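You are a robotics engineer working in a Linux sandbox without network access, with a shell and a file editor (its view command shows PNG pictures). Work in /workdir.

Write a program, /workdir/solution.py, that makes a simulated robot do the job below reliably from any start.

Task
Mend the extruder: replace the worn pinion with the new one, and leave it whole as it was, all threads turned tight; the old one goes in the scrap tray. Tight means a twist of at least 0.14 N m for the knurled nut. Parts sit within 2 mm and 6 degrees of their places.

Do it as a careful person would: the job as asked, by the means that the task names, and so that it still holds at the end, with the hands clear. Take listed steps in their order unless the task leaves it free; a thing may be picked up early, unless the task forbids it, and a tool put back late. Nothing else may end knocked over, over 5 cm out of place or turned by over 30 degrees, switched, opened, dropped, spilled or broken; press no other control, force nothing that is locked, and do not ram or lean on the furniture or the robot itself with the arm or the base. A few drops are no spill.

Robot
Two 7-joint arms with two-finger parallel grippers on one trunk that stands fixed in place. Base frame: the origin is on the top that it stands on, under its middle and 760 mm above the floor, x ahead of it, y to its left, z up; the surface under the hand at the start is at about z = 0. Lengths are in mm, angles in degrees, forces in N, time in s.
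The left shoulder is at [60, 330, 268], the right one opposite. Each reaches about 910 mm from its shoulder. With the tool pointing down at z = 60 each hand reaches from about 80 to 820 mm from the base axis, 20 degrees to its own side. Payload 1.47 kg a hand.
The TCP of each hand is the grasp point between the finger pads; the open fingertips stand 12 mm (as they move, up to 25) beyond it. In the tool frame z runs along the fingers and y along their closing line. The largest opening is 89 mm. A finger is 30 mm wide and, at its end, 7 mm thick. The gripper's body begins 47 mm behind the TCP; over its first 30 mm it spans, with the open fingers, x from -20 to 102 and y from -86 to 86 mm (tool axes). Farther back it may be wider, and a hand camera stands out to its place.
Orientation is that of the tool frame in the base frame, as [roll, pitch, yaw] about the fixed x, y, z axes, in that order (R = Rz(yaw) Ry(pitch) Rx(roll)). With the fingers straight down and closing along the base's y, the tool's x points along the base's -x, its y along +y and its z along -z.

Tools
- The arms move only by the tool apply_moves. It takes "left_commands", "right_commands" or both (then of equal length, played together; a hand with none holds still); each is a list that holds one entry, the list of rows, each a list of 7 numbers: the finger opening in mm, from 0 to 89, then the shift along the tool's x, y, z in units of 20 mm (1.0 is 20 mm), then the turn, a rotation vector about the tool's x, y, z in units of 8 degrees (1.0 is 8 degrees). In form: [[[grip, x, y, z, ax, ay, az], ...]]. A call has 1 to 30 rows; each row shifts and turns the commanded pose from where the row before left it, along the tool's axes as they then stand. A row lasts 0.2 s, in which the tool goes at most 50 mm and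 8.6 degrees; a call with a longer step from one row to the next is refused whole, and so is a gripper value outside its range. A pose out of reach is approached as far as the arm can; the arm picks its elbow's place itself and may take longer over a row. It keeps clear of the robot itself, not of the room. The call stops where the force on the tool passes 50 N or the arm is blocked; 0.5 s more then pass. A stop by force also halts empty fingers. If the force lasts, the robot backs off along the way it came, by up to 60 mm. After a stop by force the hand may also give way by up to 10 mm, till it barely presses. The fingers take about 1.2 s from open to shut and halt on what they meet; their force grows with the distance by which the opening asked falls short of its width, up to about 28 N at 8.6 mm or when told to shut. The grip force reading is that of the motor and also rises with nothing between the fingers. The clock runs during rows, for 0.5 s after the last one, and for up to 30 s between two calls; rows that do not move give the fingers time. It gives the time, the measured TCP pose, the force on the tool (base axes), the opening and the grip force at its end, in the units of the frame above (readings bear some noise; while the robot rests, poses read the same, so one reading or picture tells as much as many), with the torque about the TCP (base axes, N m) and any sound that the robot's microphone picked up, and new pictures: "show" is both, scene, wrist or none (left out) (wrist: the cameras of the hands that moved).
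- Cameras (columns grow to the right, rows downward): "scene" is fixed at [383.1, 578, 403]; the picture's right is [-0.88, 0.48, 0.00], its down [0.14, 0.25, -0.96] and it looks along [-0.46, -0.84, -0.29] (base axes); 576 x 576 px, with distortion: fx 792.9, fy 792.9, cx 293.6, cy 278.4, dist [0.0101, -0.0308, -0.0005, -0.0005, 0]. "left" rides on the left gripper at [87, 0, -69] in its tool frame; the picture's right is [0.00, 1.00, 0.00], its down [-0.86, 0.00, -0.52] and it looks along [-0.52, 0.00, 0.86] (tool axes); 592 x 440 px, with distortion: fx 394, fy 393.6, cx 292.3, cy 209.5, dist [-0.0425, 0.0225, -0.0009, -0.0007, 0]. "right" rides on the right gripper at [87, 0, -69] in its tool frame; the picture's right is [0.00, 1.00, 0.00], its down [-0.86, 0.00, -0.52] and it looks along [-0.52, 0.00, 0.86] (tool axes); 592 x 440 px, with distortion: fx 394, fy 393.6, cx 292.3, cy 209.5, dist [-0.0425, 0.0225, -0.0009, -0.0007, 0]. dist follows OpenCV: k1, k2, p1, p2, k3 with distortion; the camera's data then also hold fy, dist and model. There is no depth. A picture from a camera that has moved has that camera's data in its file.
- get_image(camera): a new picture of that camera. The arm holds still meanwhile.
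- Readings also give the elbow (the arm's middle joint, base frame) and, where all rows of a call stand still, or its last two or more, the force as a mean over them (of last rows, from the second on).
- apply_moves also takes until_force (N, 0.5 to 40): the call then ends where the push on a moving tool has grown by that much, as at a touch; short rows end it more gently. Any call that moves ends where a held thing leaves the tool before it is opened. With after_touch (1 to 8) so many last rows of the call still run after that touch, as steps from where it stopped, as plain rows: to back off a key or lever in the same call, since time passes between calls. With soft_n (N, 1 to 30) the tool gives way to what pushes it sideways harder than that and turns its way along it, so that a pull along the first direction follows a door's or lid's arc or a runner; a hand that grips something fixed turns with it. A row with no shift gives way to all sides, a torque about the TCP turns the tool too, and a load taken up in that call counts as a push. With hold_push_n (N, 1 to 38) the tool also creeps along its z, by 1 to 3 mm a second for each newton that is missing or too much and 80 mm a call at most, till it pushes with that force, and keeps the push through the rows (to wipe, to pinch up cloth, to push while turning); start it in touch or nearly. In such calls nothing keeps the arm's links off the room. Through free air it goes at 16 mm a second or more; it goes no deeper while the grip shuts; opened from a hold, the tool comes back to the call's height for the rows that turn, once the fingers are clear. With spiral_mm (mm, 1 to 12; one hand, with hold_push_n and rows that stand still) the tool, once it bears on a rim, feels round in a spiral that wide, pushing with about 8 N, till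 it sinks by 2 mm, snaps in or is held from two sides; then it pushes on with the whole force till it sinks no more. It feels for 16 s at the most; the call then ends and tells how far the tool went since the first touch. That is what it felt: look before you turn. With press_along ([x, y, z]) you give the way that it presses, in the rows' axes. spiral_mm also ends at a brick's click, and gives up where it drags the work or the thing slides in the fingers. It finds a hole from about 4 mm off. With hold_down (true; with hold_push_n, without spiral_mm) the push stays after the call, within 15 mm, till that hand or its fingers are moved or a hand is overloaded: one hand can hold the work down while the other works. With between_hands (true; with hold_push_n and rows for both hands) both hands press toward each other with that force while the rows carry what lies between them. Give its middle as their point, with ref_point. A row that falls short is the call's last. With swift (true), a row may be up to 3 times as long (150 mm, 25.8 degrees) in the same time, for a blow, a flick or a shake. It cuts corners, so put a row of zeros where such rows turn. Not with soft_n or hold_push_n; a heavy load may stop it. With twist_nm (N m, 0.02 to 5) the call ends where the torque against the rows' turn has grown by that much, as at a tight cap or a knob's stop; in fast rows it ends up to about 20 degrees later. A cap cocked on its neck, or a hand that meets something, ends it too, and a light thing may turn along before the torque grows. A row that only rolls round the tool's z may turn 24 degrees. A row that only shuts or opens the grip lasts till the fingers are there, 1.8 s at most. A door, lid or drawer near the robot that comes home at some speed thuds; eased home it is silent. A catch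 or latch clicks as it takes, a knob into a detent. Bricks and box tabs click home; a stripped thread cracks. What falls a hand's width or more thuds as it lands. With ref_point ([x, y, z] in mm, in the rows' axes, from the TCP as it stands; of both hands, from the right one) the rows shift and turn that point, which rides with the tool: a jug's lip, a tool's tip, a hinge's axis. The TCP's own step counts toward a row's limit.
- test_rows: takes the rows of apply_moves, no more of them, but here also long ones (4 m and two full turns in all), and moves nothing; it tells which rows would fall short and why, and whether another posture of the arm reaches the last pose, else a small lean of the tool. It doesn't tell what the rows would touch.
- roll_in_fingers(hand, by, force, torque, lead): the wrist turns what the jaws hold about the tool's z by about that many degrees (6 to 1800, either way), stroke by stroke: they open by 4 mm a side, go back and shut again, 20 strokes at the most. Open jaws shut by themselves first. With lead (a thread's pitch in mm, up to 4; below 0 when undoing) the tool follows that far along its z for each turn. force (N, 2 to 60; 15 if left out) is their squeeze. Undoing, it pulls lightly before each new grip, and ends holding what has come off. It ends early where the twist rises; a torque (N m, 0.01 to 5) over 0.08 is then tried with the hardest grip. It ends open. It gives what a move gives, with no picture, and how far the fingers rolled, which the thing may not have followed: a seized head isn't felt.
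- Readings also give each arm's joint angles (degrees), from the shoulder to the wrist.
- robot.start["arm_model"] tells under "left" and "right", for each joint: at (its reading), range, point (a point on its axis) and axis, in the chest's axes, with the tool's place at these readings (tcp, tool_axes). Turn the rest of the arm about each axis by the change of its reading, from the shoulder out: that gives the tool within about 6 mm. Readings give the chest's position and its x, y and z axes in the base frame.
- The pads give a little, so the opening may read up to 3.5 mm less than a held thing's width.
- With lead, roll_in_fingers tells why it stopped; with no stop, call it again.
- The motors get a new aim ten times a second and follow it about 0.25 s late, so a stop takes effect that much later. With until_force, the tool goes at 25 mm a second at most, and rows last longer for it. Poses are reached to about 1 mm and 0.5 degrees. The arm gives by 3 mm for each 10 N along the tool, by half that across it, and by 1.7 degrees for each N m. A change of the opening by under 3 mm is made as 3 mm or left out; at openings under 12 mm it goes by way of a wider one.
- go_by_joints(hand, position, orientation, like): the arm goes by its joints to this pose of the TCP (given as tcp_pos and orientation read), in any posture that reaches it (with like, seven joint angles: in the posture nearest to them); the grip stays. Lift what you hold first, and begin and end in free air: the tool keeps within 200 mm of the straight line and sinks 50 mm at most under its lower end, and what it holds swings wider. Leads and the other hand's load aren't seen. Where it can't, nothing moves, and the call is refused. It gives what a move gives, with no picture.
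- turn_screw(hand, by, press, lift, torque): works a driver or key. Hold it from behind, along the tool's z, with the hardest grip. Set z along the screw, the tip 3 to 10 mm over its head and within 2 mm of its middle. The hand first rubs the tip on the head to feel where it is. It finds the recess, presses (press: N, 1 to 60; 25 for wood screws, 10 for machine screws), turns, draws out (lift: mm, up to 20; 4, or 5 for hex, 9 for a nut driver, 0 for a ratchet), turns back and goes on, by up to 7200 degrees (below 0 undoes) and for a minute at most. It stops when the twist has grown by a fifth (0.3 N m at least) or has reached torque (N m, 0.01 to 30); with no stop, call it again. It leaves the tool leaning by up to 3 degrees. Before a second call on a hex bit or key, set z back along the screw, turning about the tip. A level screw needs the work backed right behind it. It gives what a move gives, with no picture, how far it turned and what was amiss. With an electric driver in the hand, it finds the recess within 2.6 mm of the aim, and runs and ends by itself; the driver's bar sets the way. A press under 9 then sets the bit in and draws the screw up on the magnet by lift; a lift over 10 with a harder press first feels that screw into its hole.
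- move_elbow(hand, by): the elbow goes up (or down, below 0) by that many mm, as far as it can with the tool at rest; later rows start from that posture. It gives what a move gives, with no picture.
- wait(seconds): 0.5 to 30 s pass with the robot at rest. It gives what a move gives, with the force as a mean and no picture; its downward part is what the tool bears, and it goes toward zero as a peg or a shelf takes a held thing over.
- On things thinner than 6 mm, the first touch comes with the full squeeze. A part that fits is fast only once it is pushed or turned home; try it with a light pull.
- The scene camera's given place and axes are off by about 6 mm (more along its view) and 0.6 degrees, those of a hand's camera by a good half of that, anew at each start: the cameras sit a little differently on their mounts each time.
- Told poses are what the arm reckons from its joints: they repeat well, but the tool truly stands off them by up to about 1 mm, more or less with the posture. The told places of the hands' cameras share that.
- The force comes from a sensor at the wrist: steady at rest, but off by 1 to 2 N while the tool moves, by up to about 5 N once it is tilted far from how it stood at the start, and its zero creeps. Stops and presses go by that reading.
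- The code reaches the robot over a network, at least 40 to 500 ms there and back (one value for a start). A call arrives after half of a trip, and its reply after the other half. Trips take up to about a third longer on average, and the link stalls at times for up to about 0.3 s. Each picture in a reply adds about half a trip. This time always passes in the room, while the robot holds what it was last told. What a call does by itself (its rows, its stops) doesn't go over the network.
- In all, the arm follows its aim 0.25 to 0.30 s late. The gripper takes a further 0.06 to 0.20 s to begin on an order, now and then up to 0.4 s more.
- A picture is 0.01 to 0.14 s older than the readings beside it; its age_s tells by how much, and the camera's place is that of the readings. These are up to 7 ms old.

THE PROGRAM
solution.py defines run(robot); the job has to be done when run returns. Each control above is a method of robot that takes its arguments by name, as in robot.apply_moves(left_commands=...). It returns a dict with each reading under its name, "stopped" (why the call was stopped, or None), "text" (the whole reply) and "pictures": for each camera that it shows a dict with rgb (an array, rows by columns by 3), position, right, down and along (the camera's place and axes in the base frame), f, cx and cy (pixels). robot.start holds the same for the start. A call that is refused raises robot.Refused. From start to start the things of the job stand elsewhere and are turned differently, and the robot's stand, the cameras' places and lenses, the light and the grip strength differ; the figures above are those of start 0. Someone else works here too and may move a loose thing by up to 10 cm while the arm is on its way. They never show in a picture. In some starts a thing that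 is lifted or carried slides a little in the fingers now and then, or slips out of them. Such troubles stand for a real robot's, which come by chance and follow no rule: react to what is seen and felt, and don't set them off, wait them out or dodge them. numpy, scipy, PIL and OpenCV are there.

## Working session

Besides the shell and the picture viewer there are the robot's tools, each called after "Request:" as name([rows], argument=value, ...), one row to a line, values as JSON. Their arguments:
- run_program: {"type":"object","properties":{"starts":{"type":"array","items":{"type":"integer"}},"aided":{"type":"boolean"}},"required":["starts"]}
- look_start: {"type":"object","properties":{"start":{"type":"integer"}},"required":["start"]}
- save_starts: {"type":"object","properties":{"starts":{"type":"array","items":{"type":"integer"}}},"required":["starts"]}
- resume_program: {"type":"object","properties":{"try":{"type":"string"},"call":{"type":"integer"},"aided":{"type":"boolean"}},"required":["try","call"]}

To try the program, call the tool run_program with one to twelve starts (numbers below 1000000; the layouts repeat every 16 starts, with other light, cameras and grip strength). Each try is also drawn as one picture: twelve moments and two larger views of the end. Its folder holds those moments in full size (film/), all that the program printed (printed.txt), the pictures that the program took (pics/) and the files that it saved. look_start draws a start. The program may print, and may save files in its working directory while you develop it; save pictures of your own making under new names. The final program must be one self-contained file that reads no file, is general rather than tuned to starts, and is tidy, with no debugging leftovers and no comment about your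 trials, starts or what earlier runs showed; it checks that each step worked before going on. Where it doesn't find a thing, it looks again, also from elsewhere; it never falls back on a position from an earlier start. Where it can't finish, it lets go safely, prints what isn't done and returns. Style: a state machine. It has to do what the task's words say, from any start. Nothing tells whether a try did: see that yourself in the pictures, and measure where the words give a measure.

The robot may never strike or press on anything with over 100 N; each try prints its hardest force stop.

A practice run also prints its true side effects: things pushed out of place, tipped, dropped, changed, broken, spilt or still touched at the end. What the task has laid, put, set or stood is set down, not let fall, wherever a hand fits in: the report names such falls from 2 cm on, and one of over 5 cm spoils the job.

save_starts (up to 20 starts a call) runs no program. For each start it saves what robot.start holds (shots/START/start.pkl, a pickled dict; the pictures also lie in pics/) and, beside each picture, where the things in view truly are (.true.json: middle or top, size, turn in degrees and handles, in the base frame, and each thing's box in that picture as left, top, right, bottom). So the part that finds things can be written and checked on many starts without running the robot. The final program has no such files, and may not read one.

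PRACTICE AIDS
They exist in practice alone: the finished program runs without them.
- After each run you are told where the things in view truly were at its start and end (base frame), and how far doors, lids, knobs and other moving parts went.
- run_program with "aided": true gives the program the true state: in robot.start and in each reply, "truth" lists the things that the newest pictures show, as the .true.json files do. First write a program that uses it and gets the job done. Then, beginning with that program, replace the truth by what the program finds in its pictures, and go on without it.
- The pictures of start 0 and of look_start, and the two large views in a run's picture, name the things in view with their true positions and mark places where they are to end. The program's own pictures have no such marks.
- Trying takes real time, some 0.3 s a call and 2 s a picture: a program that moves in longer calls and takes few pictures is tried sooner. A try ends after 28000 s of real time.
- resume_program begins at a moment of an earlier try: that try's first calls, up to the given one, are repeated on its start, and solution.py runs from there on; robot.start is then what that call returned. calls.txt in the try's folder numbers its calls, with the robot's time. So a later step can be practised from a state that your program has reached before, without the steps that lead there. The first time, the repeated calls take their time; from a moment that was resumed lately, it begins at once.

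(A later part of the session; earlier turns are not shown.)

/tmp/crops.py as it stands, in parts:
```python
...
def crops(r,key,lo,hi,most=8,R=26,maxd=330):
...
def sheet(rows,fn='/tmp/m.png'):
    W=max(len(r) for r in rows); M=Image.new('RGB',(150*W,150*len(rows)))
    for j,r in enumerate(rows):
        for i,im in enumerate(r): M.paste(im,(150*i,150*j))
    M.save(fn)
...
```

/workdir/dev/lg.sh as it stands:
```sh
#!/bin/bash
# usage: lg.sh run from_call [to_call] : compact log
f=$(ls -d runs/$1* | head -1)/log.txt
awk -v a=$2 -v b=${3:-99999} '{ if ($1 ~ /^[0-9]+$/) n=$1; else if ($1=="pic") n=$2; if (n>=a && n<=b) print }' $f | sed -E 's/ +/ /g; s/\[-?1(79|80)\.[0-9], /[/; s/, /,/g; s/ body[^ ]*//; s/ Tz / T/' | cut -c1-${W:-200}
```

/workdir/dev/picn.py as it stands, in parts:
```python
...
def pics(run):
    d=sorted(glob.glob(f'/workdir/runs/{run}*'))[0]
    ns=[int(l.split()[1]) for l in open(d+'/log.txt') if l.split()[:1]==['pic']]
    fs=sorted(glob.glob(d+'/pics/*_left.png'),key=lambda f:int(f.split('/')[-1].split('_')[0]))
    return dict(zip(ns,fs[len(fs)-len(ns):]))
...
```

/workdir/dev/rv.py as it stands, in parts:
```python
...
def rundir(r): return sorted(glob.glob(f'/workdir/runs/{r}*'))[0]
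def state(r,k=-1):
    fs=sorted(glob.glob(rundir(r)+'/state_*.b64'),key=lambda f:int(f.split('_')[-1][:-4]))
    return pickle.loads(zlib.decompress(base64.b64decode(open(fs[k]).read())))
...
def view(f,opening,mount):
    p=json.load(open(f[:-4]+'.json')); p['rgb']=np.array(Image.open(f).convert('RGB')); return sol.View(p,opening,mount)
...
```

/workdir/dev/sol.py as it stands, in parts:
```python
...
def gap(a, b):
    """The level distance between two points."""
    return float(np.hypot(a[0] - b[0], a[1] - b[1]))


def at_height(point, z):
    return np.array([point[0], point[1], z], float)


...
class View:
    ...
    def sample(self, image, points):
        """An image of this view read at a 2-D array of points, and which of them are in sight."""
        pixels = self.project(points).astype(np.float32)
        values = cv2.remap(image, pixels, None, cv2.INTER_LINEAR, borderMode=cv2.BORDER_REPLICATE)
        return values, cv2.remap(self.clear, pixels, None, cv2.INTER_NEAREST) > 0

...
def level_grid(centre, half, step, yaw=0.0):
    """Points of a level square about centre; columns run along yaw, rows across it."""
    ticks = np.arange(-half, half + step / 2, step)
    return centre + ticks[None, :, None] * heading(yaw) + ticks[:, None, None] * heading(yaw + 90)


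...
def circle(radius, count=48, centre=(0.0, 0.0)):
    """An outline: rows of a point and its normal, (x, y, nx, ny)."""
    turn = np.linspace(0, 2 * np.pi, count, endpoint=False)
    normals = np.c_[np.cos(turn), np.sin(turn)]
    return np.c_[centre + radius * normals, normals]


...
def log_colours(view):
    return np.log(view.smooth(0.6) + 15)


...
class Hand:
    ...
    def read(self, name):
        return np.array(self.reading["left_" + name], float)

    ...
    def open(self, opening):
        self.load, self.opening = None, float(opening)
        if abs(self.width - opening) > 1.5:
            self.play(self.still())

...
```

Request:
run_program(starts=[20,36,52,68], aided=true)

```text
start 20: the program ran to its end; ended at 263 s after 132 calls; force stops 0; side effects: none; picture: runs/034_start20/film.png
truly, at the start (base frame, mm): idler roller middle [132.0, -36.0, 58.0], turned -90.0 degrees; extruder cover middle [132.0, -23.0, 72.0], turned -90.0 degrees; knurled nut middle [132.0, 7.0, 83.0], turned -90.0 degrees; knurled nut middle [132.0, -53.0, 83.0], turned -90.0 degrees; worn pinion middle [132.0, -20.0, 59.0], turned -90.0 degrees; scrap top [107.0, -147.0, 4.0], turned -54.0 degrees; bench power supply volts dial middle [394.0, -238.0, 62.0], turned to 0.0 degrees (shut 0.0, open 270.0); bench power supply power switch middle [398.0, -300.0, 64.0], turned to -12.0 degrees (shut -12.0, open 12.0); test cradle clamp middle [300.0, -193.0, 87.0], turned to 105.0 degrees (shut 0.0, open 105.0); bench power supply middle [481.0, -260.0, 75.0], turned -90.0 degrees; black banana plug middle [343.0, -240.0, 33.0], turned -90.0 degrees; red banana plug middle [343.0, -280.0, 33.0], turned -90.0 degrees; black test lead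 middle [362.0, -199.0, 15.0]; red test lead middle [361.0, -321.0, 15.0]; cell charger test button middle [440.0, -125.0, 38.0], slid to -0.0 (shut 0.0, open 3.0); test cradle middle [305.0, -260.0, 16.0], turned -90.0 degrees
truly, at the end (base frame, mm): 
truly, parts that move: bench power supply volts dial turns from 0 (shut) to 270 (open) degrees: 0 at the start, 0 to 0 on the way, 0 at the end; bench power supply power switch turns from -12 (shut) to 12 (open) degrees: -12 at the start, -12 to -12 on the way, -12 at the end; test cradle clamp turns from 0 (shut) to 105 (open) degrees: 105 at the start, 105 to 105 on the way, 105 at the end; cell charger test button slides from 0 (shut) to 3 (open) mm: -0 at the start, -0 to -0 on the way, -0 at the end; small monitor power switch turns from -12 (shut) to 12 (open) degrees: -12 at the start, -12 to -12 on the way, -12 at the end; soldering station power switch turns from -12 (shut) to 12 (open) degrees: -12 at the start, -12 to -12 on the way, -12 at the end; charger front sprung contact slides from 0 (shut) to 7 (open) mm: -0 at the start, -0 to -0 on the way, -0 at the end; charger rear sprung contact slides from 0 (shut) to 7 (open) mm: -0 at the start, -0 to -0 on the way, -0 at the end

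start 36: the program ran to its end; ended at 206 s after 134 calls; force stops 0; side effects: none; picture: runs/034_start36/film.png
truly, at the start (base frame, mm): pinion middle [74.0, 54.0, 8.0], turned -87.0 degrees; extruder cover middle [132.0, -23.0, 72.0], turned -90.0 degrees; knurled nut middle [132.0, 7.0, 83.0], turned -90.0 degrees; knurled nut middle [132.0, -53.0, 83.0], turned -90.0 degrees; scrap top [107.0, -147.0, 4.0], turned -54.0 degrees; bench power supply power switch middle [398.0, -300.0, 64.0], turned to -12.0 degrees (shut -12.0, open 12.0); bench power supply middle [481.0, -260.0, 75.0], turned -90.0 degrees; bench power supply volts dial middle [394.0, -238.0, 62.0], turned to 0.0 degrees (shut 0.0, open 270.0); test cradle clamp middle [300.0, -193.0, 87.0], turned to 105.0 degrees (shut 0.0, open 105.0); red banana plug middle [343.0, -280.0, 33.0], turned -90.0 degrees; soldering station power switch middle [310.0, 196.0, 59.0], turned to -12.0 degrees (shut -12.0, open 12.0); black banana plug middle [343.0, -240.0, 33.0], turned -90.0 degrees; red test lead middle [361.0, -321.0, 15.0]; solder reel middle [262.0, 140.0, 36.0], turned -90.0 degrees; reflow hot plate start button middle [411.0, -458.0, 23.0], slid to -0.0 (shut 0.0, open 3.0); reflow hot plate middle [490.0, -440.0, 32.0], turned -90.0 degrees
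truly, at the end (base frame, mm): 
truly, parts that move: bench power supply power switch turns from -12 (shut) to 12 (open) degrees: -12 at the start, -12 to -12 on the way, -12 at the end; bench power supply volts dial turns from 0 (shut) to 270 (open) degrees: 0 at the start, 0 to 0 on the way, 0 at the end; test cradle clamp turns from 0 (shut) to 105 (open) degrees: 105 at the start, 105 to 105 on the way, 105 at the end; soldering station power switch turns from -12 (shut) to 12 (open) degrees: -12 at the start, -12 to -12 on the way, -12 at the end; reflow hot plate start button slides from 0 (shut) to 3 (open) mm: -0 at the start, -0 to -0 on the way, -0 at the end; small monitor power switch turns from -12 (shut) to 12 (open) degrees: -12 at the start, -12 to -12 on the way, -12 at the end; soldering station heat dial turns from 0 (shut) to 180 (open) degrees: 0 at the start, 0 to 0 on the way, 0 at the end

start 52: the program ran to its end; ended at 326 s after 210 calls; force stops 0; side effects: none; picture: runs/034_start52/film.png
truly, at the start (base frame, mm): idler roller middle [132.0, -36.0, 58.0], turned -90.0 degrees; pinion middle [74.0, 54.0, 8.0], turned -87.0 degrees; extruder cover middle [132.0, -23.0, 72.0], turned -90.0 degrees; knurled nut middle [132.0, 7.0, 83.0], turned -90.0 degrees; knurled nut middle [132.0, -53.0, 83.0], turned -90.0 degrees; worn pinion middle [132.0, -20.0, 59.0], turned -90.0 degrees; small monitor power switch middle [565.0, 145.0, 109.0], turned to -12.0 degrees (shut -12.0, open 12.0); soldering station power switch middle [310.0, 196.0, 59.0], turned to -12.0 degrees (shut -12.0, open 12.0); test cradle clamp middle [300.0, -193.0, 87.0], turned to 105.0 degrees (shut 0.0, open 105.0); plywood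 tag middle [345.0, 30.0, 3.0], turned -96.0 degrees; bench power supply power switch middle [398.0, -300.0, 64.0], turned to -12.0 degrees (shut -12.0, open 12.0); bench power supply volts dial middle [394.0, -238.0, 62.0], turned to 0.0 degrees (shut 0.0, open 270.0); drill charging dock middle [485.0, 45.0, 12.0], turned -90.0 degrees; charger front sprung contact middle [485.0, -63.0, 32.0], slid to -0.0 (shut 0.0, open 7.0); bench power supply middle [481.0, -260.0, 75.0], turned -90.0 degrees; solder reel middle [262.0, 140.0, 36.0], turned -90.0 degrees
truly, at the end (base frame, mm): 
truly, parts that move: small monitor power switch turns from -12 (shut) to 12 (open) degrees: -12 at the start, -12 to -12 on the way, -12 at the end; soldering station power switch turns from -12 (shut) to 12 (open) degrees: -12 at the start, -12 to -12 on the way, -12 at the end; test cradle clamp turns from 0 (shut) to 105 (open) degrees: 105 at the start, 105 to 105 on the way, 105 at the end; bench power supply power switch turns from -12 (shut) to 12 (open) degrees: -12 at the start, -12 to -12 on the way, -12 at the end; bench power supply volts dial turns from 0 (shut) to 270 (open) degrees: 0 at the start, 0 to 0 on the way, 0 at the end; charger front sprung contact slides from 0 (shut) to 7 (open) mm: -0 at the start, -0 to -0 on the way, -0 at the end; cell charger test button slides from 0 (shut) to 3 (open) mm: -0 at the start, -0 to -0 on the way, -0 at the end; charger rear sprung contact slides from 0 (shut) to 7 (open) mm: -0 at the start, -0 to -0 on the way, -0 at the end
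Setback while trying to set out the new pinion: the new pinion slipped out of the fingers

start 68: the program ran to its end; ended at 199 s after 133 calls; force stops 0; side effects: none; picture: runs/034_start68/film.png
truly, at the start (base frame, mm): idler roller middle [132.0, -36.0, 58.0], turned -90.0 degrees; pinion middle [74.0, 54.0, 8.0], turned -87.0 degrees; extruder cover middle [132.0, -23.0, 72.0], turned -90.0 degrees; knurled nut middle [132.0, 7.0, 83.0], turned -90.0 degrees; knurled nut middle [132.0, -53.0, 83.0], turned -90.0 degrees; worn pinion middle [132.0, -20.0, 59.0], turned -90.0 degrees; scrap top [107.0, -147.0, 4.0], turned -54.0 degrees; bench power supply power switch middle [398.0, -300.0, 64.0], turned to -12.0 degrees (shut -12.0, open 12.0); bench power supply middle [481.0, -260.0, 75.0], turned -90.0 degrees; bench power supply volts dial middle [394.0, -238.0, 62.0], turned to 0.0 degrees (shut 0.0, open 270.0); red banana plug middle [343.0, -280.0, 33.0], turned -90.0 degrees; test cradle clamp middle [300.0, -193.0, 87.0], turned to 105.0 degrees (shut 0.0, open 105.0); red test lead middle [361.0, -321.0, 15.0]; black banana plug middle [343.0, -240.0, 33.0], turned -90.0 degrees; reflow hot plate start button middle [411.0, -458.0, 23.0], slid to -0.0 (shut 0.0, open 3.0); reflow hot plate middle [490.0, -440.0, 32.0], turned -90.0 degrees
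truly, at the end (base frame, mm): 
truly, parts that move: bench power supply power switch turns from -12 (shut) to 12 (open) degrees: -12 at the start, -12 to -12 on the way, -12 at the end; bench power supply volts dial turns from 0 (shut) to 270 (open) degrees: 0 at the start, 0 to 0 on the way, 0 at the end; test cradle clamp turns from 0 (shut) to 105 (open) degrees: 105 at the start, 105 to 105 on the way, 105 at the end; reflow hot plate start button slides from 0 (shut) to 3 (open) mm: -0 at the start, -0 to -0 on the way, -0 at the end; small monitor power switch turns from -12 (shut) to 12 (open) degrees: -12 at the start, -12 to -12 on the way, -12 at the end; soldering station power switch turns from -12 (shut) to 12 (open) degrees: -12 at the start, -12 to -12 on the way, -12 at the end; charger front sprung contact slides from 0 (shut) to 7 (open) mm: -0 at the start, -0 to -0 on the way, -0 at the end; cell charger test button slides from 0 (shut) to 3 (open) mm: -0 at the start, -0 to -0 on the way, -0 at the end
```

```bash
cd /workdir; W=170 dev/lg.sh 034_start52 40 175 | grep -E "^(!!|==| (inspect|close_on|lower|guesses))|left the tool| pic .*pinion" | sed -E 's/ (cover|knurle|wornp|scrap)\[[^ ]*//g' | awk '{k=$0; sub(/pic [0-9]+/,"",k); if (k!=p) print; p=k}' | cut -c1-160; cat > /tmp/t.py <<'EOF'
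import sys; sys.path.insert(0,'/workdir/dev')
from crops import *
sheet([crops('034_start20','pinion',100,132,R=18),crops('034_start36','pinion',100,134,R=18),crops('034_start68','pinion',100,134,R=18),crops('032_start164','pinion',70,130,R=18,maxd=200),crops('033_start138','knurle',650,690,R=20,maxd=200)])
EOF
python3 /tmp/t.py
```

```text
 pic 41 pinion[74,54,8]-87/90
 inspect <new pinion [73. 53. 0.] -178.1 lying hold None> [74. 53. 0.] -> True
== on_set_out call 47 t 71.4
 pic 54 pinion[74,54,8]-87/90
 close_on <new pinion [73. 53. 0.] -178.1 lying hold [ 0. -0. 18.6]> P([73. 53. 26.5] 2 0) 28.00 -> True
 lower <new pinion [200.5 -24.5 0. ] -180.0 lying hold [ 0. -0. 18.6]> P([201. -24. 26.6] -0 0) [P([ 73.1 52.7 130. ] 2 -0) P([201. -24. 130.] -0 0) P([201. -24
 pic 72 pinion[201,-24,8]-90/90
 inspect <new pinion [202. -25. 0.] 179.9 lying hold [ 0. -0. 18.6]> [200.5 -24.5 0. ] -> True
 pic 83 pinion[201,-24,8]-90/90
 close_on <new pinion [200. -24. 0.] 179.9 lying hold [-10.5 0. 20.9]> P([207.1 -24. 29.8] -180 45) 28.00 -> True
 91 145.6 T1 26 [233.1,-33.4,70.2] [19.7,-15.2] F [0.0,0.5,0.1] T0.02 w 0.0 J7 27.6 stopped in row 26 (left hand): the held thing left the tool; the commanded p
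!! lower Slipped('the new pinion slipped out of the fingers')
!! on_set_out Slipped('the new pinion slipped out of the fingers')
== on_recover call 91 t 145.6
== on_retrieve call 93 t 148.8
 pic 96 pinion[193,-61,8]-157/90
 guesses <new pinion [216.7 -29. 54.1] 89.9 lying hold [-10.5 0. 20.9]> [ ] [0.00] [216.7 -29. 54.1] -> [[193. -60. 0.] [252. 51. 0.] [256. 25. 0.]]
 pic 108 pinion[193,-61,8]-157/90
 inspect <new pinion [193. -60. 0.] 115.7 lying hold [-10.5 0. 20.9]> [193. -60. 0.] -> True
 pic 120 pinion[193,-61,8]-157/90
 close_on <new pinion [192. -61. 0.] 115.7 lying hold [-10.5 0. 18.2]> P([201.9 -56.2 26.5] 26 0) 28.00 -> True
 lower <new pinion [177.3 54.2 0. ] 179.8 lying hold [-10.5 0. 18.2]> P([177. 64.5 26.2] 90 0) [P([201.2 -56.1 110. ] 26 -0) P([177. 64.5 110. ] 90 0) P([177. 6
 pic 147 pinion[177,51,8]-89/90
 inspect <new pinion [179. 51. 0.] -178.4 lying hold [-10.5 0. 18.2]> [177.3 54.2 0. ] -> True
 pic 159 pinion[177,51,8]-89/90
 close_on <new pinion [179. 51. 0.] -178.4 lying hold [-10.9 -0. 20.5]> P([186.1 51.2 29.8] -178 45) 28.00 -> True
 lower <new pinion [206.3 -27. 0. ] -15.3 lying hold [-10.9 -0. 20.5]> P([221.7 -30.5 29.2] -15 -20) [P([185.6 51.4 70. ] -178 45) P([233.2 -33.6 70. ] -15 -20)
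```

View /tmp/m.png

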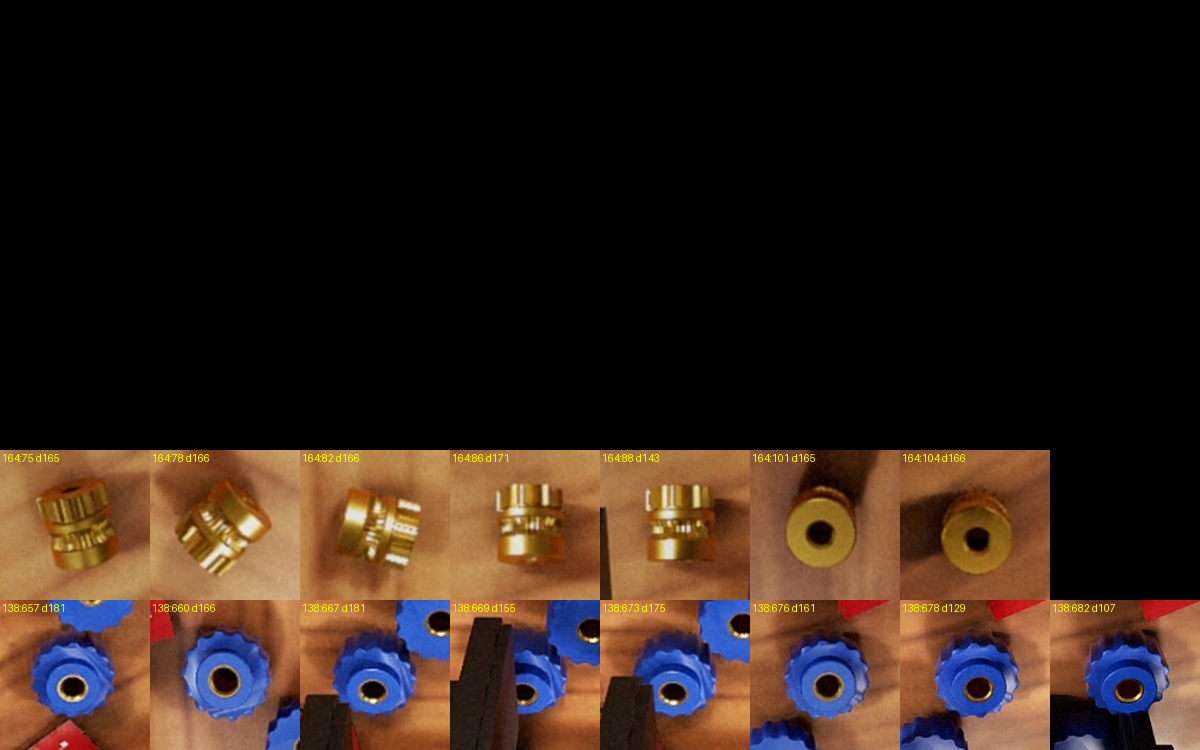

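```bash
cd /workdir; W=150 dev/lg.sh 034_start20 88 132 | grep -vE "^ [0-9]+ [0-9.]+ " | grep -v choose | cut -c1-150 | head -30
```

```text
 lower <new pinion [199.6 -61.5 0. ] -0.2 lying hold [-10. 0. 20.8]> P([215.5 -62. 29.8] -0 -20) [P([208.8 -61.9 80. ] -177 45) P([227.5 -62. 80. ] -0
 pic 96 
 sight <new pinion [205.1 -60.4 0. ] -0.2 hold [-10. 0. 20.8]> -> True
 pic 99 
 sight <new pinion [205.2 -61.2 0. ] -0.2 hold [-10. 0. 20.8]> -> True
 inspect <new pinion [205.2 -60.8 0. ] -0.2 hold [-10. 0. 20.8]> [199.6 -61.5 0. ] -> True
 on_set_out -> State.UNDO_NUT
## EXTRA
 pic 104 
 sight <new pinion [205.5 -61.3 0. ] -0.2 hold [-10. 0. 20.8]> 22 -> True
 pic 107 
 sight <new pinion [204.4 -60.6 0. ] -0.2 hold [-10. 0. 20.8]> 22 -> True
 pic 112 
 sight <new pinion [204.6 -60.9 0. ] -0.2 hold [-10. 0. 20.8]> 22 -> True
 pic 116 
 sight <new pinion [206.1 -61. 0. ] -0.2 hold [-10. 0. 20.8]> 22 -> True
 pic 120 
 sight <new pinion [205. -61.8 0. ] -0.2 hold [-10. 0. 20.8]> 22 -> True
 pic 123 
 sight <new pinion [206.1 -60.7 0. ] -0.2 hold [-10. 0. 20.8]> 22 -> True
 pic 128 
 sight <new pinion [205.3 -61. 0. ] -0.2 hold [-10. 0. 20.8]> 22 -> True
 pic 132 
 sight <new pinion [205.4 -61. 0. ] -0.2 hold [-10. 0. 20.8]> 22 -> True
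mount [ 2.6 2.1 -0.7 0.1 0.1 -0.4] end 262.0
```

```bash
cd /workdir; cat > dev/t_flip.py <<'EOF'
import sys,re; sys.path.insert(0,'/workdir/dev')
from rv import *; from sol import *; from picn import pics
def sighted(r,name,lo=0,hi=9999):
    """(call, view, place, tilt) for each successful sighting of a standing part"""
    d=rundir(r); T=open(d+'/log.txt').read().split('\n'); P=pics(r); m=state(r)['mount']; w=89; out=[]
    for i,l in enumerate(T):
        s=l.split()
        if s and s[0].isdigit() and ' w ' in l: w=float(l.split(' w ')[1].split()[0])
        if s[:1]==['pic'] and lo<=int(s[1])<=hi and T[i+1].startswith('  sight <'+name) and T[i+1].endswith('True') and 'lying' not in T[i+1]:
            p=np.array(re.search(r'\[([^\]]*)\]',T[i+1]).group(1).split(),float)
            if p[2]>1: continue
            tilt=None
            for mm in re.finditer(r'(?:pinion|knurle)(\[[^\]]*\])-?\d+/(\d+)',l):
                if gap(eval(mm.group(1)),p)<4: tilt=int(mm.group(2))
            out.append((int(s[1]),P[int(s[1])],w,m,p,tilt))
    return out
def V(x): return view(x[1],x[2],x[3])
if __name__=='__main__':
    rows=[]
    for r,lo,hi in(('034_start20',96,200),('034_start36',96,200),('034_start68',96,200),('034_start52',172,300),('032_start131',0,400),('032_start164',100,400),('032_start142',0,400)):
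        L=[x for x in sighted(r,'new',lo,hi)][:8]
        row=[V(x).sample(V(x).rgb,level_grid(at_height(x[4],17),13,0.2))[0] for x in L]
        rows.append(np.hstack(row+[np.zeros((131,131,3))]*(8-len(row))))
    Image.fromarray(np.vstack(rows).astype(np.uint8)).save('/tmp/m.png')
EOF
python3 dev/t_flip.py
```

```text
(no output)
```

View /tmp/m.png

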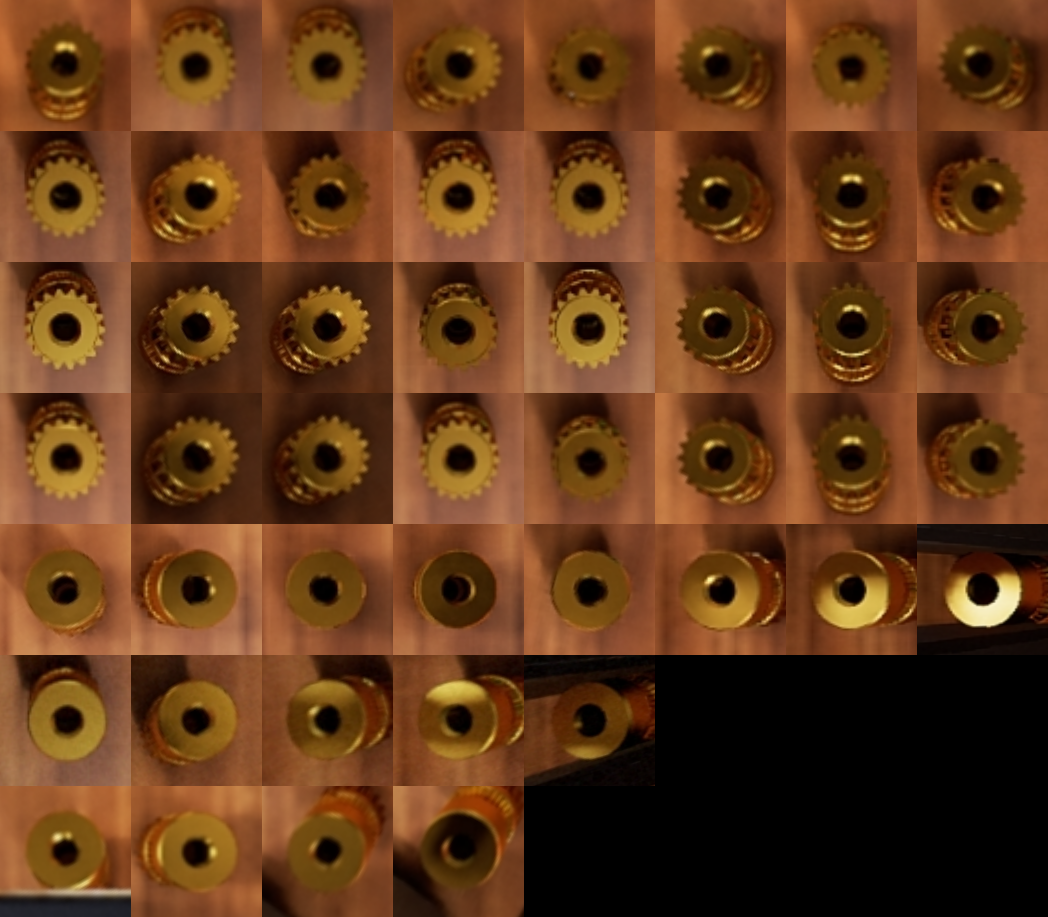

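```bash
cd /workdir; cat > dev/t_rip.py <<'EOF'
import sys; sys.path.insert(0,'/workdir/dev')
from t_flip import *
def spectrum(v,top,radius):
    colours,seen=v.sample(log_colours(v),top+np.pad(circle(radius,144)[None,:,:2],((0,0),(0,0),(0,1))))
    return np.linalg.norm(np.abs(np.fft.rfft(colours[0],axis=0)),axis=1)/72
np.set_printoptions(precision=2,linewidth=200)
x=sighted('034_start68','new',96,200)[0]; print(spectrum(V(x),at_height(x[4],17),7.5)[10:24])
x=sighted('032_start131','nut')[0]; print(spectrum(V(x),at_height(x[4],14),10.5)[8:24])
EOF
python3 dev/t_rip.py
```

```text
[0.01 0.02 0.03 0.02 0.02 0.04 0.16 0.47 0.51 0.07 0.03 0.05 0.02 0.02]
[0.03 0.05 0.01 0.07 0.12 0.25 0.3  0.13 0.08 0.03 0.02 0.02 0.01 0.01 0.01 0.03]
```

```bash
cd /workdir && ls && wc -l src/* && cat dev/t_rip.py && cat dev/t_flip.py
```

```text
dev
pics
runs
shots
solution.py
src
src_bak1
src_bak2
src_bak3
start0
   72 src/a_head.py
  195 src/b_view.py
  297 src/c_find.py
  195 src/d_hand.py
  162 src/e_room.py
  414 src/f_work.py
  429 src/g_job.py
 1764 total
import sys; sys.path.insert(0,'/workdir/dev')
from t_flip import *
def spectrum(v,top,radius):
    colours,seen=v.sample(log_colours(v),top+np.pad(circle(radius,144)[None,:,:2],((0,0),(0,0),(0,1))))
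    return np.linalg.norm(np.abs(np.fft.rfft(colours[0],axis=0)),axis=1)/72
np.set_printoptions(precision=2,linewidth=200)
x=sighted('034_start68','new',96,200)[0]; print(spectrum(V(x),at_height(x[4],17),7.5)[10:24])
x=sighted('032_start131','nut')[0]; print(spectrum(V(x),at_height(x[4],14),10.5)[8:24])
import sys,re; sys.path.insert(0,'/workdir/dev')
from rv import *; from sol import *; from picn import pics
def sighted(r,name,lo=0,hi=9999):
    """(call, view, place, tilt) for each successful sighting of a standing part"""
    d=rundir(r); T=open(d+'/log.txt').read().split('\n'); P=pics(r); m=state(r)['mount']; w=89; out=[]
    for i,l in enumerate(T):
        s=l.split()
        if s and s[0].isdigit() and ' w ' in l: w=float(l.split(' w ')[1].split()[0])
        if s[:1]==['pic'] and lo<=int(s[1])<=hi and T[i+1].startswith('  sight <'+name) and T[i+1].endswith('True') and 'lying' not in T[i+1]:
            p=np.array(re.search(r'\[([^\]]*)\]',T[i+1]).group(1).split(),float)
            if p[2]>1: continue
            tilt=None
            for mm in re.finditer(r'(?:pinion|knurle)(\[[^\]]*\])-?\d+/(\d+)',l):
                if gap(eval(mm.group(1)),p)<4: tilt=int(mm.group(2))
            out.append((int(s[1]),P[int(s[1])],w,m,p,tilt))
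    return out
def V(x): return view(x[1],x[2],x[3])
if __name__=='__main__':
    rows=[]
    for r,lo,hi in(('034_start20',96,200),('034_start36',96,200),('034_start68',96,200),('034_start52',172,300),('032_start131',0,400),('032_start164',100,400),('032_start142',0,400)):
        L=[x for x in sighted(r,'new',lo,hi)][:8]
        row=[V(x).sample(V(x).rgb,level_grid(at_height(x[4],17),13,0.2))[0] for x in L]
        rows.append(np.hstack(row+[np.zeros((131,131,3))]*(8-len(row))))
    Image.fromarray(np.vstack(rows).astype(np.uint8)).save('/tmp/m.png')
```

```bash
cd /workdir && cat src/a_head.py src/e_room.py
```

```text
"""Mend the extruder: swap its worn pinion for the new one and close it up again.

The left hand does the work, guided by its own camera and by touch; the right arm stands aside.
Lengths are in mm, angles in degrees, forces in N and twists in N m, all in the base frame.
"""
from contextlib import suppress
from dataclasses import dataclass
from enum import Enum
from itertools import combinations, groupby, product

import cv2
import numpy as np
from scipy import ndimage
from scipy.optimize import differential_evolution, least_squares
from scipy.spatial.transform import Rotation

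# The extruder and its parts.
STUD_SPACING = 60.0
SHAFT_OFFSET, IDLER_OFFSET = 3.0, -13.0
NUT_SEAT, COVER_SEAT, PINION_SEAT = 76.0, 68.0, 50.0
STUD_TOP, SHAFT_TOP, NUT_REST = 84.0, 72.2, 81.0
NUT_DIAMETER, NUT_HEIGHT, NUT_BORE = 22.0, 14.0, 7.4
PINION_DIAMETER, PINION_HEIGHT, PINION_BORE = 16.0, 17.0, 5.2
COVER_LENGTH, COVER_WIDTH, COVER_HEIGHT, COVER_BORE = 76.0, 30.0, 8.0, 7.0
COVER_SIZE = np.array([COVER_LENGTH, COVER_WIDTH, COVER_HEIGHT])
TRAY_LENGTH, TRAY_WIDTH, TRAY_RIM, TRAY_FLOOR = 102.0, 82.0, 22.0, 4.0
# The open extruder as boxes of (along, across, length, width, top): plate, posts, studs, guides, idler, shaft.
EXTRUDER_BOXES = [(0, 0, 78, 64, PINION_SEAT), (-30, 0, 14, 28, COVER_SEAT), (30, 0, 14, 28, COVER_SEAT),
                  (-30, 0, 6, 6, STUD_TOP), (30, 0, 6, 6, STUD_TOP), (-6, -34, 12, 16, 66), (-6, 34, 12, 16, 66),
                  (IDLER_OFFSET, 0, 12, 12, 65), (SHAFT_OFFSET, 0, 5, 5, SHAFT_TOP)]
THREAD_PITCH = 0.8
TWIST_FELT, TWIST_NEEDED, TWIST_AIM = 0.08, 0.14, 0.21

# The hand, in its tool frame.
FINGER_REACH, FINGER_HALF_WIDTH = 25.0, 15.0
NARROW_OPENING = 22.0
CAMERA_PLACE = np.array([87.0, 0.0, -69.0])
LEFT_SHOULDER, RIGHT_SHOULDER = np.array([60.0, 330.0, 268.0]), np.array([60.0, -330.0, 268.0])
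WORK_AREA = np.array([[-45.0, -400.0], [400.0, 290.0]])
LOW_AIR = 135.0
TIME_ALLOWED = 3000.0
ALL_YAWS = range(0, 360, 15)
UP = np.array([0.0, 0.0, 1.0])


def heading(angle):
    """The level unit vector at this angle from the base's x axis."""
    return np.array([np.cos(np.radians(angle)), np.sin(np.radians(angle)), 0.0])


def angle_of(vector):
    return float(np.degrees(np.arctan2(vector[1], vector[0])))


def wrap(angle, period=360.0):
    return (angle + period / 2) % period - period / 2


def gap(a, b):
    """The level distance between two points."""
    return float(np.hypot(a[0] - b[0], a[1] - b[1]))


def at_height(point, z):
    return np.array([point[0], point[1], z], float)


def beyond_rectangle(offsets, yaw, length, width):
    """How far these offsets from a level rectangle's middle lie outside it (below 0: inside)."""
    return np.maximum(np.abs(offsets @ heading(yaw)) - length / 2, np.abs(offsets @ heading(yaw + 90)) - width / 2)


# ---------------------------------------------------------------------------------------------
# The bench
# ---------------------------------------------------------------------------------------------

class Part:
    """A loose part. `place` is the middle of its underside; `yaw` is the way that its long side points.

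    `breadth` and `rise` are its width and half its height as it now stands or lies; `slope` is that of its length.
    """

    def __init__(self, name, length, width, height, grip_depth, play):
        self.name, self.length, self.width, self.height = name, length, width, height
        self.grip_depth, self.play = grip_depth, play
        self.fitted, self.lost = True, False
        self.yaw, self.hold, self.hold_yaw = 0.0, None, 0.0
        self.stand(None)

    def stand(self, place):
        self.place, self.lying = place, False
        self.breadth, self.rise, self.slope = self.width, self.height / 2, 0.0

    def tumble(self, middle, axes):
        """Take the part to be a box that lies with these axes."""
        size = (self.length, self.width, self.height)
        self.lying, self.yaw, self.slope = True, angle_of(axes[:, 0]), axes[2, 0] / np.hypot(*axes[:2, 0])
        self.breadth, self.rise = np.abs(heading(self.yaw + 90) @ axes) @ size, np.abs(axes[2]) @ size / 2
        self.place = middle - self.rise * UP

    @property
    def opening(self):
        return self.breadth + 2 * self.play

    @property
    def widths(self):
        """The least and the most that the fingers may read when they grip the part."""
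        sizes = (self.width, self.height) if self.lying else (self.width,)
        return min(sizes) - 2.5, max(sizes) + 2

    @property
    def middle(self):
        return self.place + self.rise * UP

    @property
    def top(self):
        return self.place + 2 * self.rise * UP


def hand_points(opening, load):
    """Points on the outside of the hand and of what it holds, in the tool frame."""
    knuckles = 56 + 0.36 * opening
    points = [(x, side * (opening / 2 + out), z) for side in (-1, 1) for x in (-15, -7, 0, 7, 15)
              for out, z in ((1, 25), (7, 25), (10, 10), (14, -10), (22, -30))]
    points += product((-18, 0, 18), np.linspace(-knuckles, knuckles, 9), (-47, -70))
    points += product((60, 80, 102), (-24, 0, 24), (-47, -90))
    points += [(*(heading(turn)[:2] * radii), z) for turn in range(0, 360, 20) for radii, z in
               (((40, 56), -77), ((40, 56), -105), ((48, 56), -135), ((52, 52), -180), ((65, 65), -240))]
    if load is not None:
        points += [(load.hold[0] + x * load.length / 2, y * load.width / 2, load.hold[2] + load.rise)
                   for x in np.linspace(-1, 1, 7) for y in (-1, 0, 1)]
    return np.array(points)


class Bench:
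    """A map of what stands on the bench and how high it may be."""
    STEP = 2.0

    def __init__(self, parts):
        self.grid = bench_grid(3.0, self.STEP)
        self.clutter = np.zeros(self.grid.shape[:2])
        self.parts = parts
        self.extruder = None
        self.tray = None
        self.kept_free = {}
        self.bumps = []

    def beyond(self, middle, yaw, length, width):
        return beyond_rectangle(self.grid - middle, yaw, length, width)

    def learn(self, views):
        """Map the clutter: it reaches up as far as the views show no bare wood behind it.

        The tray is tracked by itself. Bulky gear ahead gets a wide berth, for its clear lids do not show.
        """
        solid = bare_share(views, self.grid) < 0.5
        solid &= self.beyond(*self.tray, TRAY_LENGTH, TRAY_WIDTH) > 5
        solid = ndimage.grey_closing(ndimage.grey_opening(solid, 3), 3)
        bulky = (ndimage.distance_transform_edt(solid) * self.STEP > 42) & (self.grid[..., 0] > 220)
        self.clutter = 9.0 * solid
        for z in range(12, 80, 9):
            solid = solid & ndimage.grey_closing(bare_share(views, bench_grid(z, self.STEP)) < 0.1, 9)
            self.clutter[solid] = z + 5
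        if bulky.any():
            self.clutter[ndimage.distance_transform_edt(~bulky) * self.STEP < 75] = 170

    def set_apart(self, part):
        """Take a part out of the clutter, to be tracked by itself."""
        self.clutter[self.beyond(part.place, part.yaw, part.length, part.width) < 5] = 0

    def loose(self, but=None):
        return [part for part in self.parts if part is not but and not part.fitted and not part.lost]

    def heights(self, but=None, detailed=False):
        """The map of heights, without one part. Unless it is wanted in detail, the extruder is one block."""
        heights, parts = self.clutter.copy(), self.loose(but)
        if detailed:
            middle, yaw = self.extruder
            heights[(self.beyond(middle, yaw, 110, 100) < 0) & (heights > 25)] = 25
            for along, across, length, width, top in EXTRUDER_BOXES:
                place = middle + along * heading(yaw) + across * heading(yaw + 90)
                heights[self.beyond(place, yaw, length, width) < 0] = top
            parts += [part for part in self.parts if part.fitted]
        elif self.extruder:
            heights[self.beyond(*self.extruder, 84, 72) < 0] = 66
            heights[self.beyond(*self.extruder, 84, 32) < 0] = NUT_SEAT + NUT_HEIGHT
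        if self.tray:
            beyond = self.beyond(*self.tray, TRAY_LENGTH, TRAY_WIDTH)
            heights[beyond < 0] = TRAY_RIM
            heights[beyond < -5] = TRAY_FLOOR - 1
        for part in parts:
            inside = self.beyond(part.place, part.yaw, part.length, part.width) < 1
            heights[inside] = np.maximum(heights[inside], part.top[2])
        return ndimage.maximum_filter(heights, 3)

    def at(self, image, points):
        """The values of a map under these points."""
        cells = np.round((points - self.grid[0, 0])[..., :2] / self.STEP).astype(int)
        return image[np.clip(cells[..., 1], 0, image.shape[0] - 1), np.clip(cells[..., 0], 0, image.shape[1] - 1)]

    def intrusion(self, heights, pose, points, margin=0.0, above=-np.inf):
        """How deep the points of a hand at this pose would reach into things, summed up over those above a height."""
        points = pose.place + points @ pose.axes.T
        return float(np.maximum(self.at(heights, points) + margin - points[:, 2], 0)[points[:, 2] > above].sum())

    def bumps_near(self, pose):
        """How often the hand has met something at about this pose; nearer bumps count for more."""
        return sum(max(0, 1.5 - gap(pose.place, bump.place) / 27) * max(0, 1 - abs(wrap(pose.yaw - bump.yaw)) / 70)
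                   for bump in self.bumps)

    def room(self, but):
        """The map of the distance to the nearest thing, with space for the fingers round the loose parts."""
        taken = self.heights(but) > 0
        for other in self.loose(but):
            taken |= self.beyond(other.place, other.yaw, other.length, other.width) < 10
        for other, pose in self.kept_free.items():
            if other is not but and other.fitted:
                taken |= self.beyond(pose.place, pose.yaw, other.length, other.opening) < 6
        return ndimage.distance_transform_edt(np.pad(~taken, 1))[1:-1, 1:-1] * self.STEP

    def free_spots(self, part):
        """The (cost, spot, yaw) of bare places near the extruder with room for a part and the fingers."""
        room, offsets = self.room(but=part).astype(np.float32), level_grid(np.zeros(3), 44, self.STEP)
        away = [np.linalg.norm((self.grid - point)[..., :2], axis=2)
                for point in (LEFT_SHOULDER, RIGHT_SHOULDER, np.zeros(3), self.extruder[0])]
        handy = (away[0] > 235) & (away[1] > 200) & (away[2] > 130) & (np.abs(self.grid[..., 0] - 160) < 150)
        for yaw in ALL_YAWS:
            footprint = np.minimum(beyond_rectangle(offsets, yaw, part.length, part.width),
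                                   beyond_rectangle(offsets, yaw, 26, part.opening + 8)) < 0
            clearance = cv2.erode(room, footprint.astype(np.uint8))
            cost = np.where(handy & (clearance > 0), away[3] / 5 + 4 * np.maximum(0, 12 - clearance), 200)
            for spot in peaks(-cost, self.grid, -120, 20):
                yield self.at(cost, spot), at_height(spot, 0.0), yaw
```

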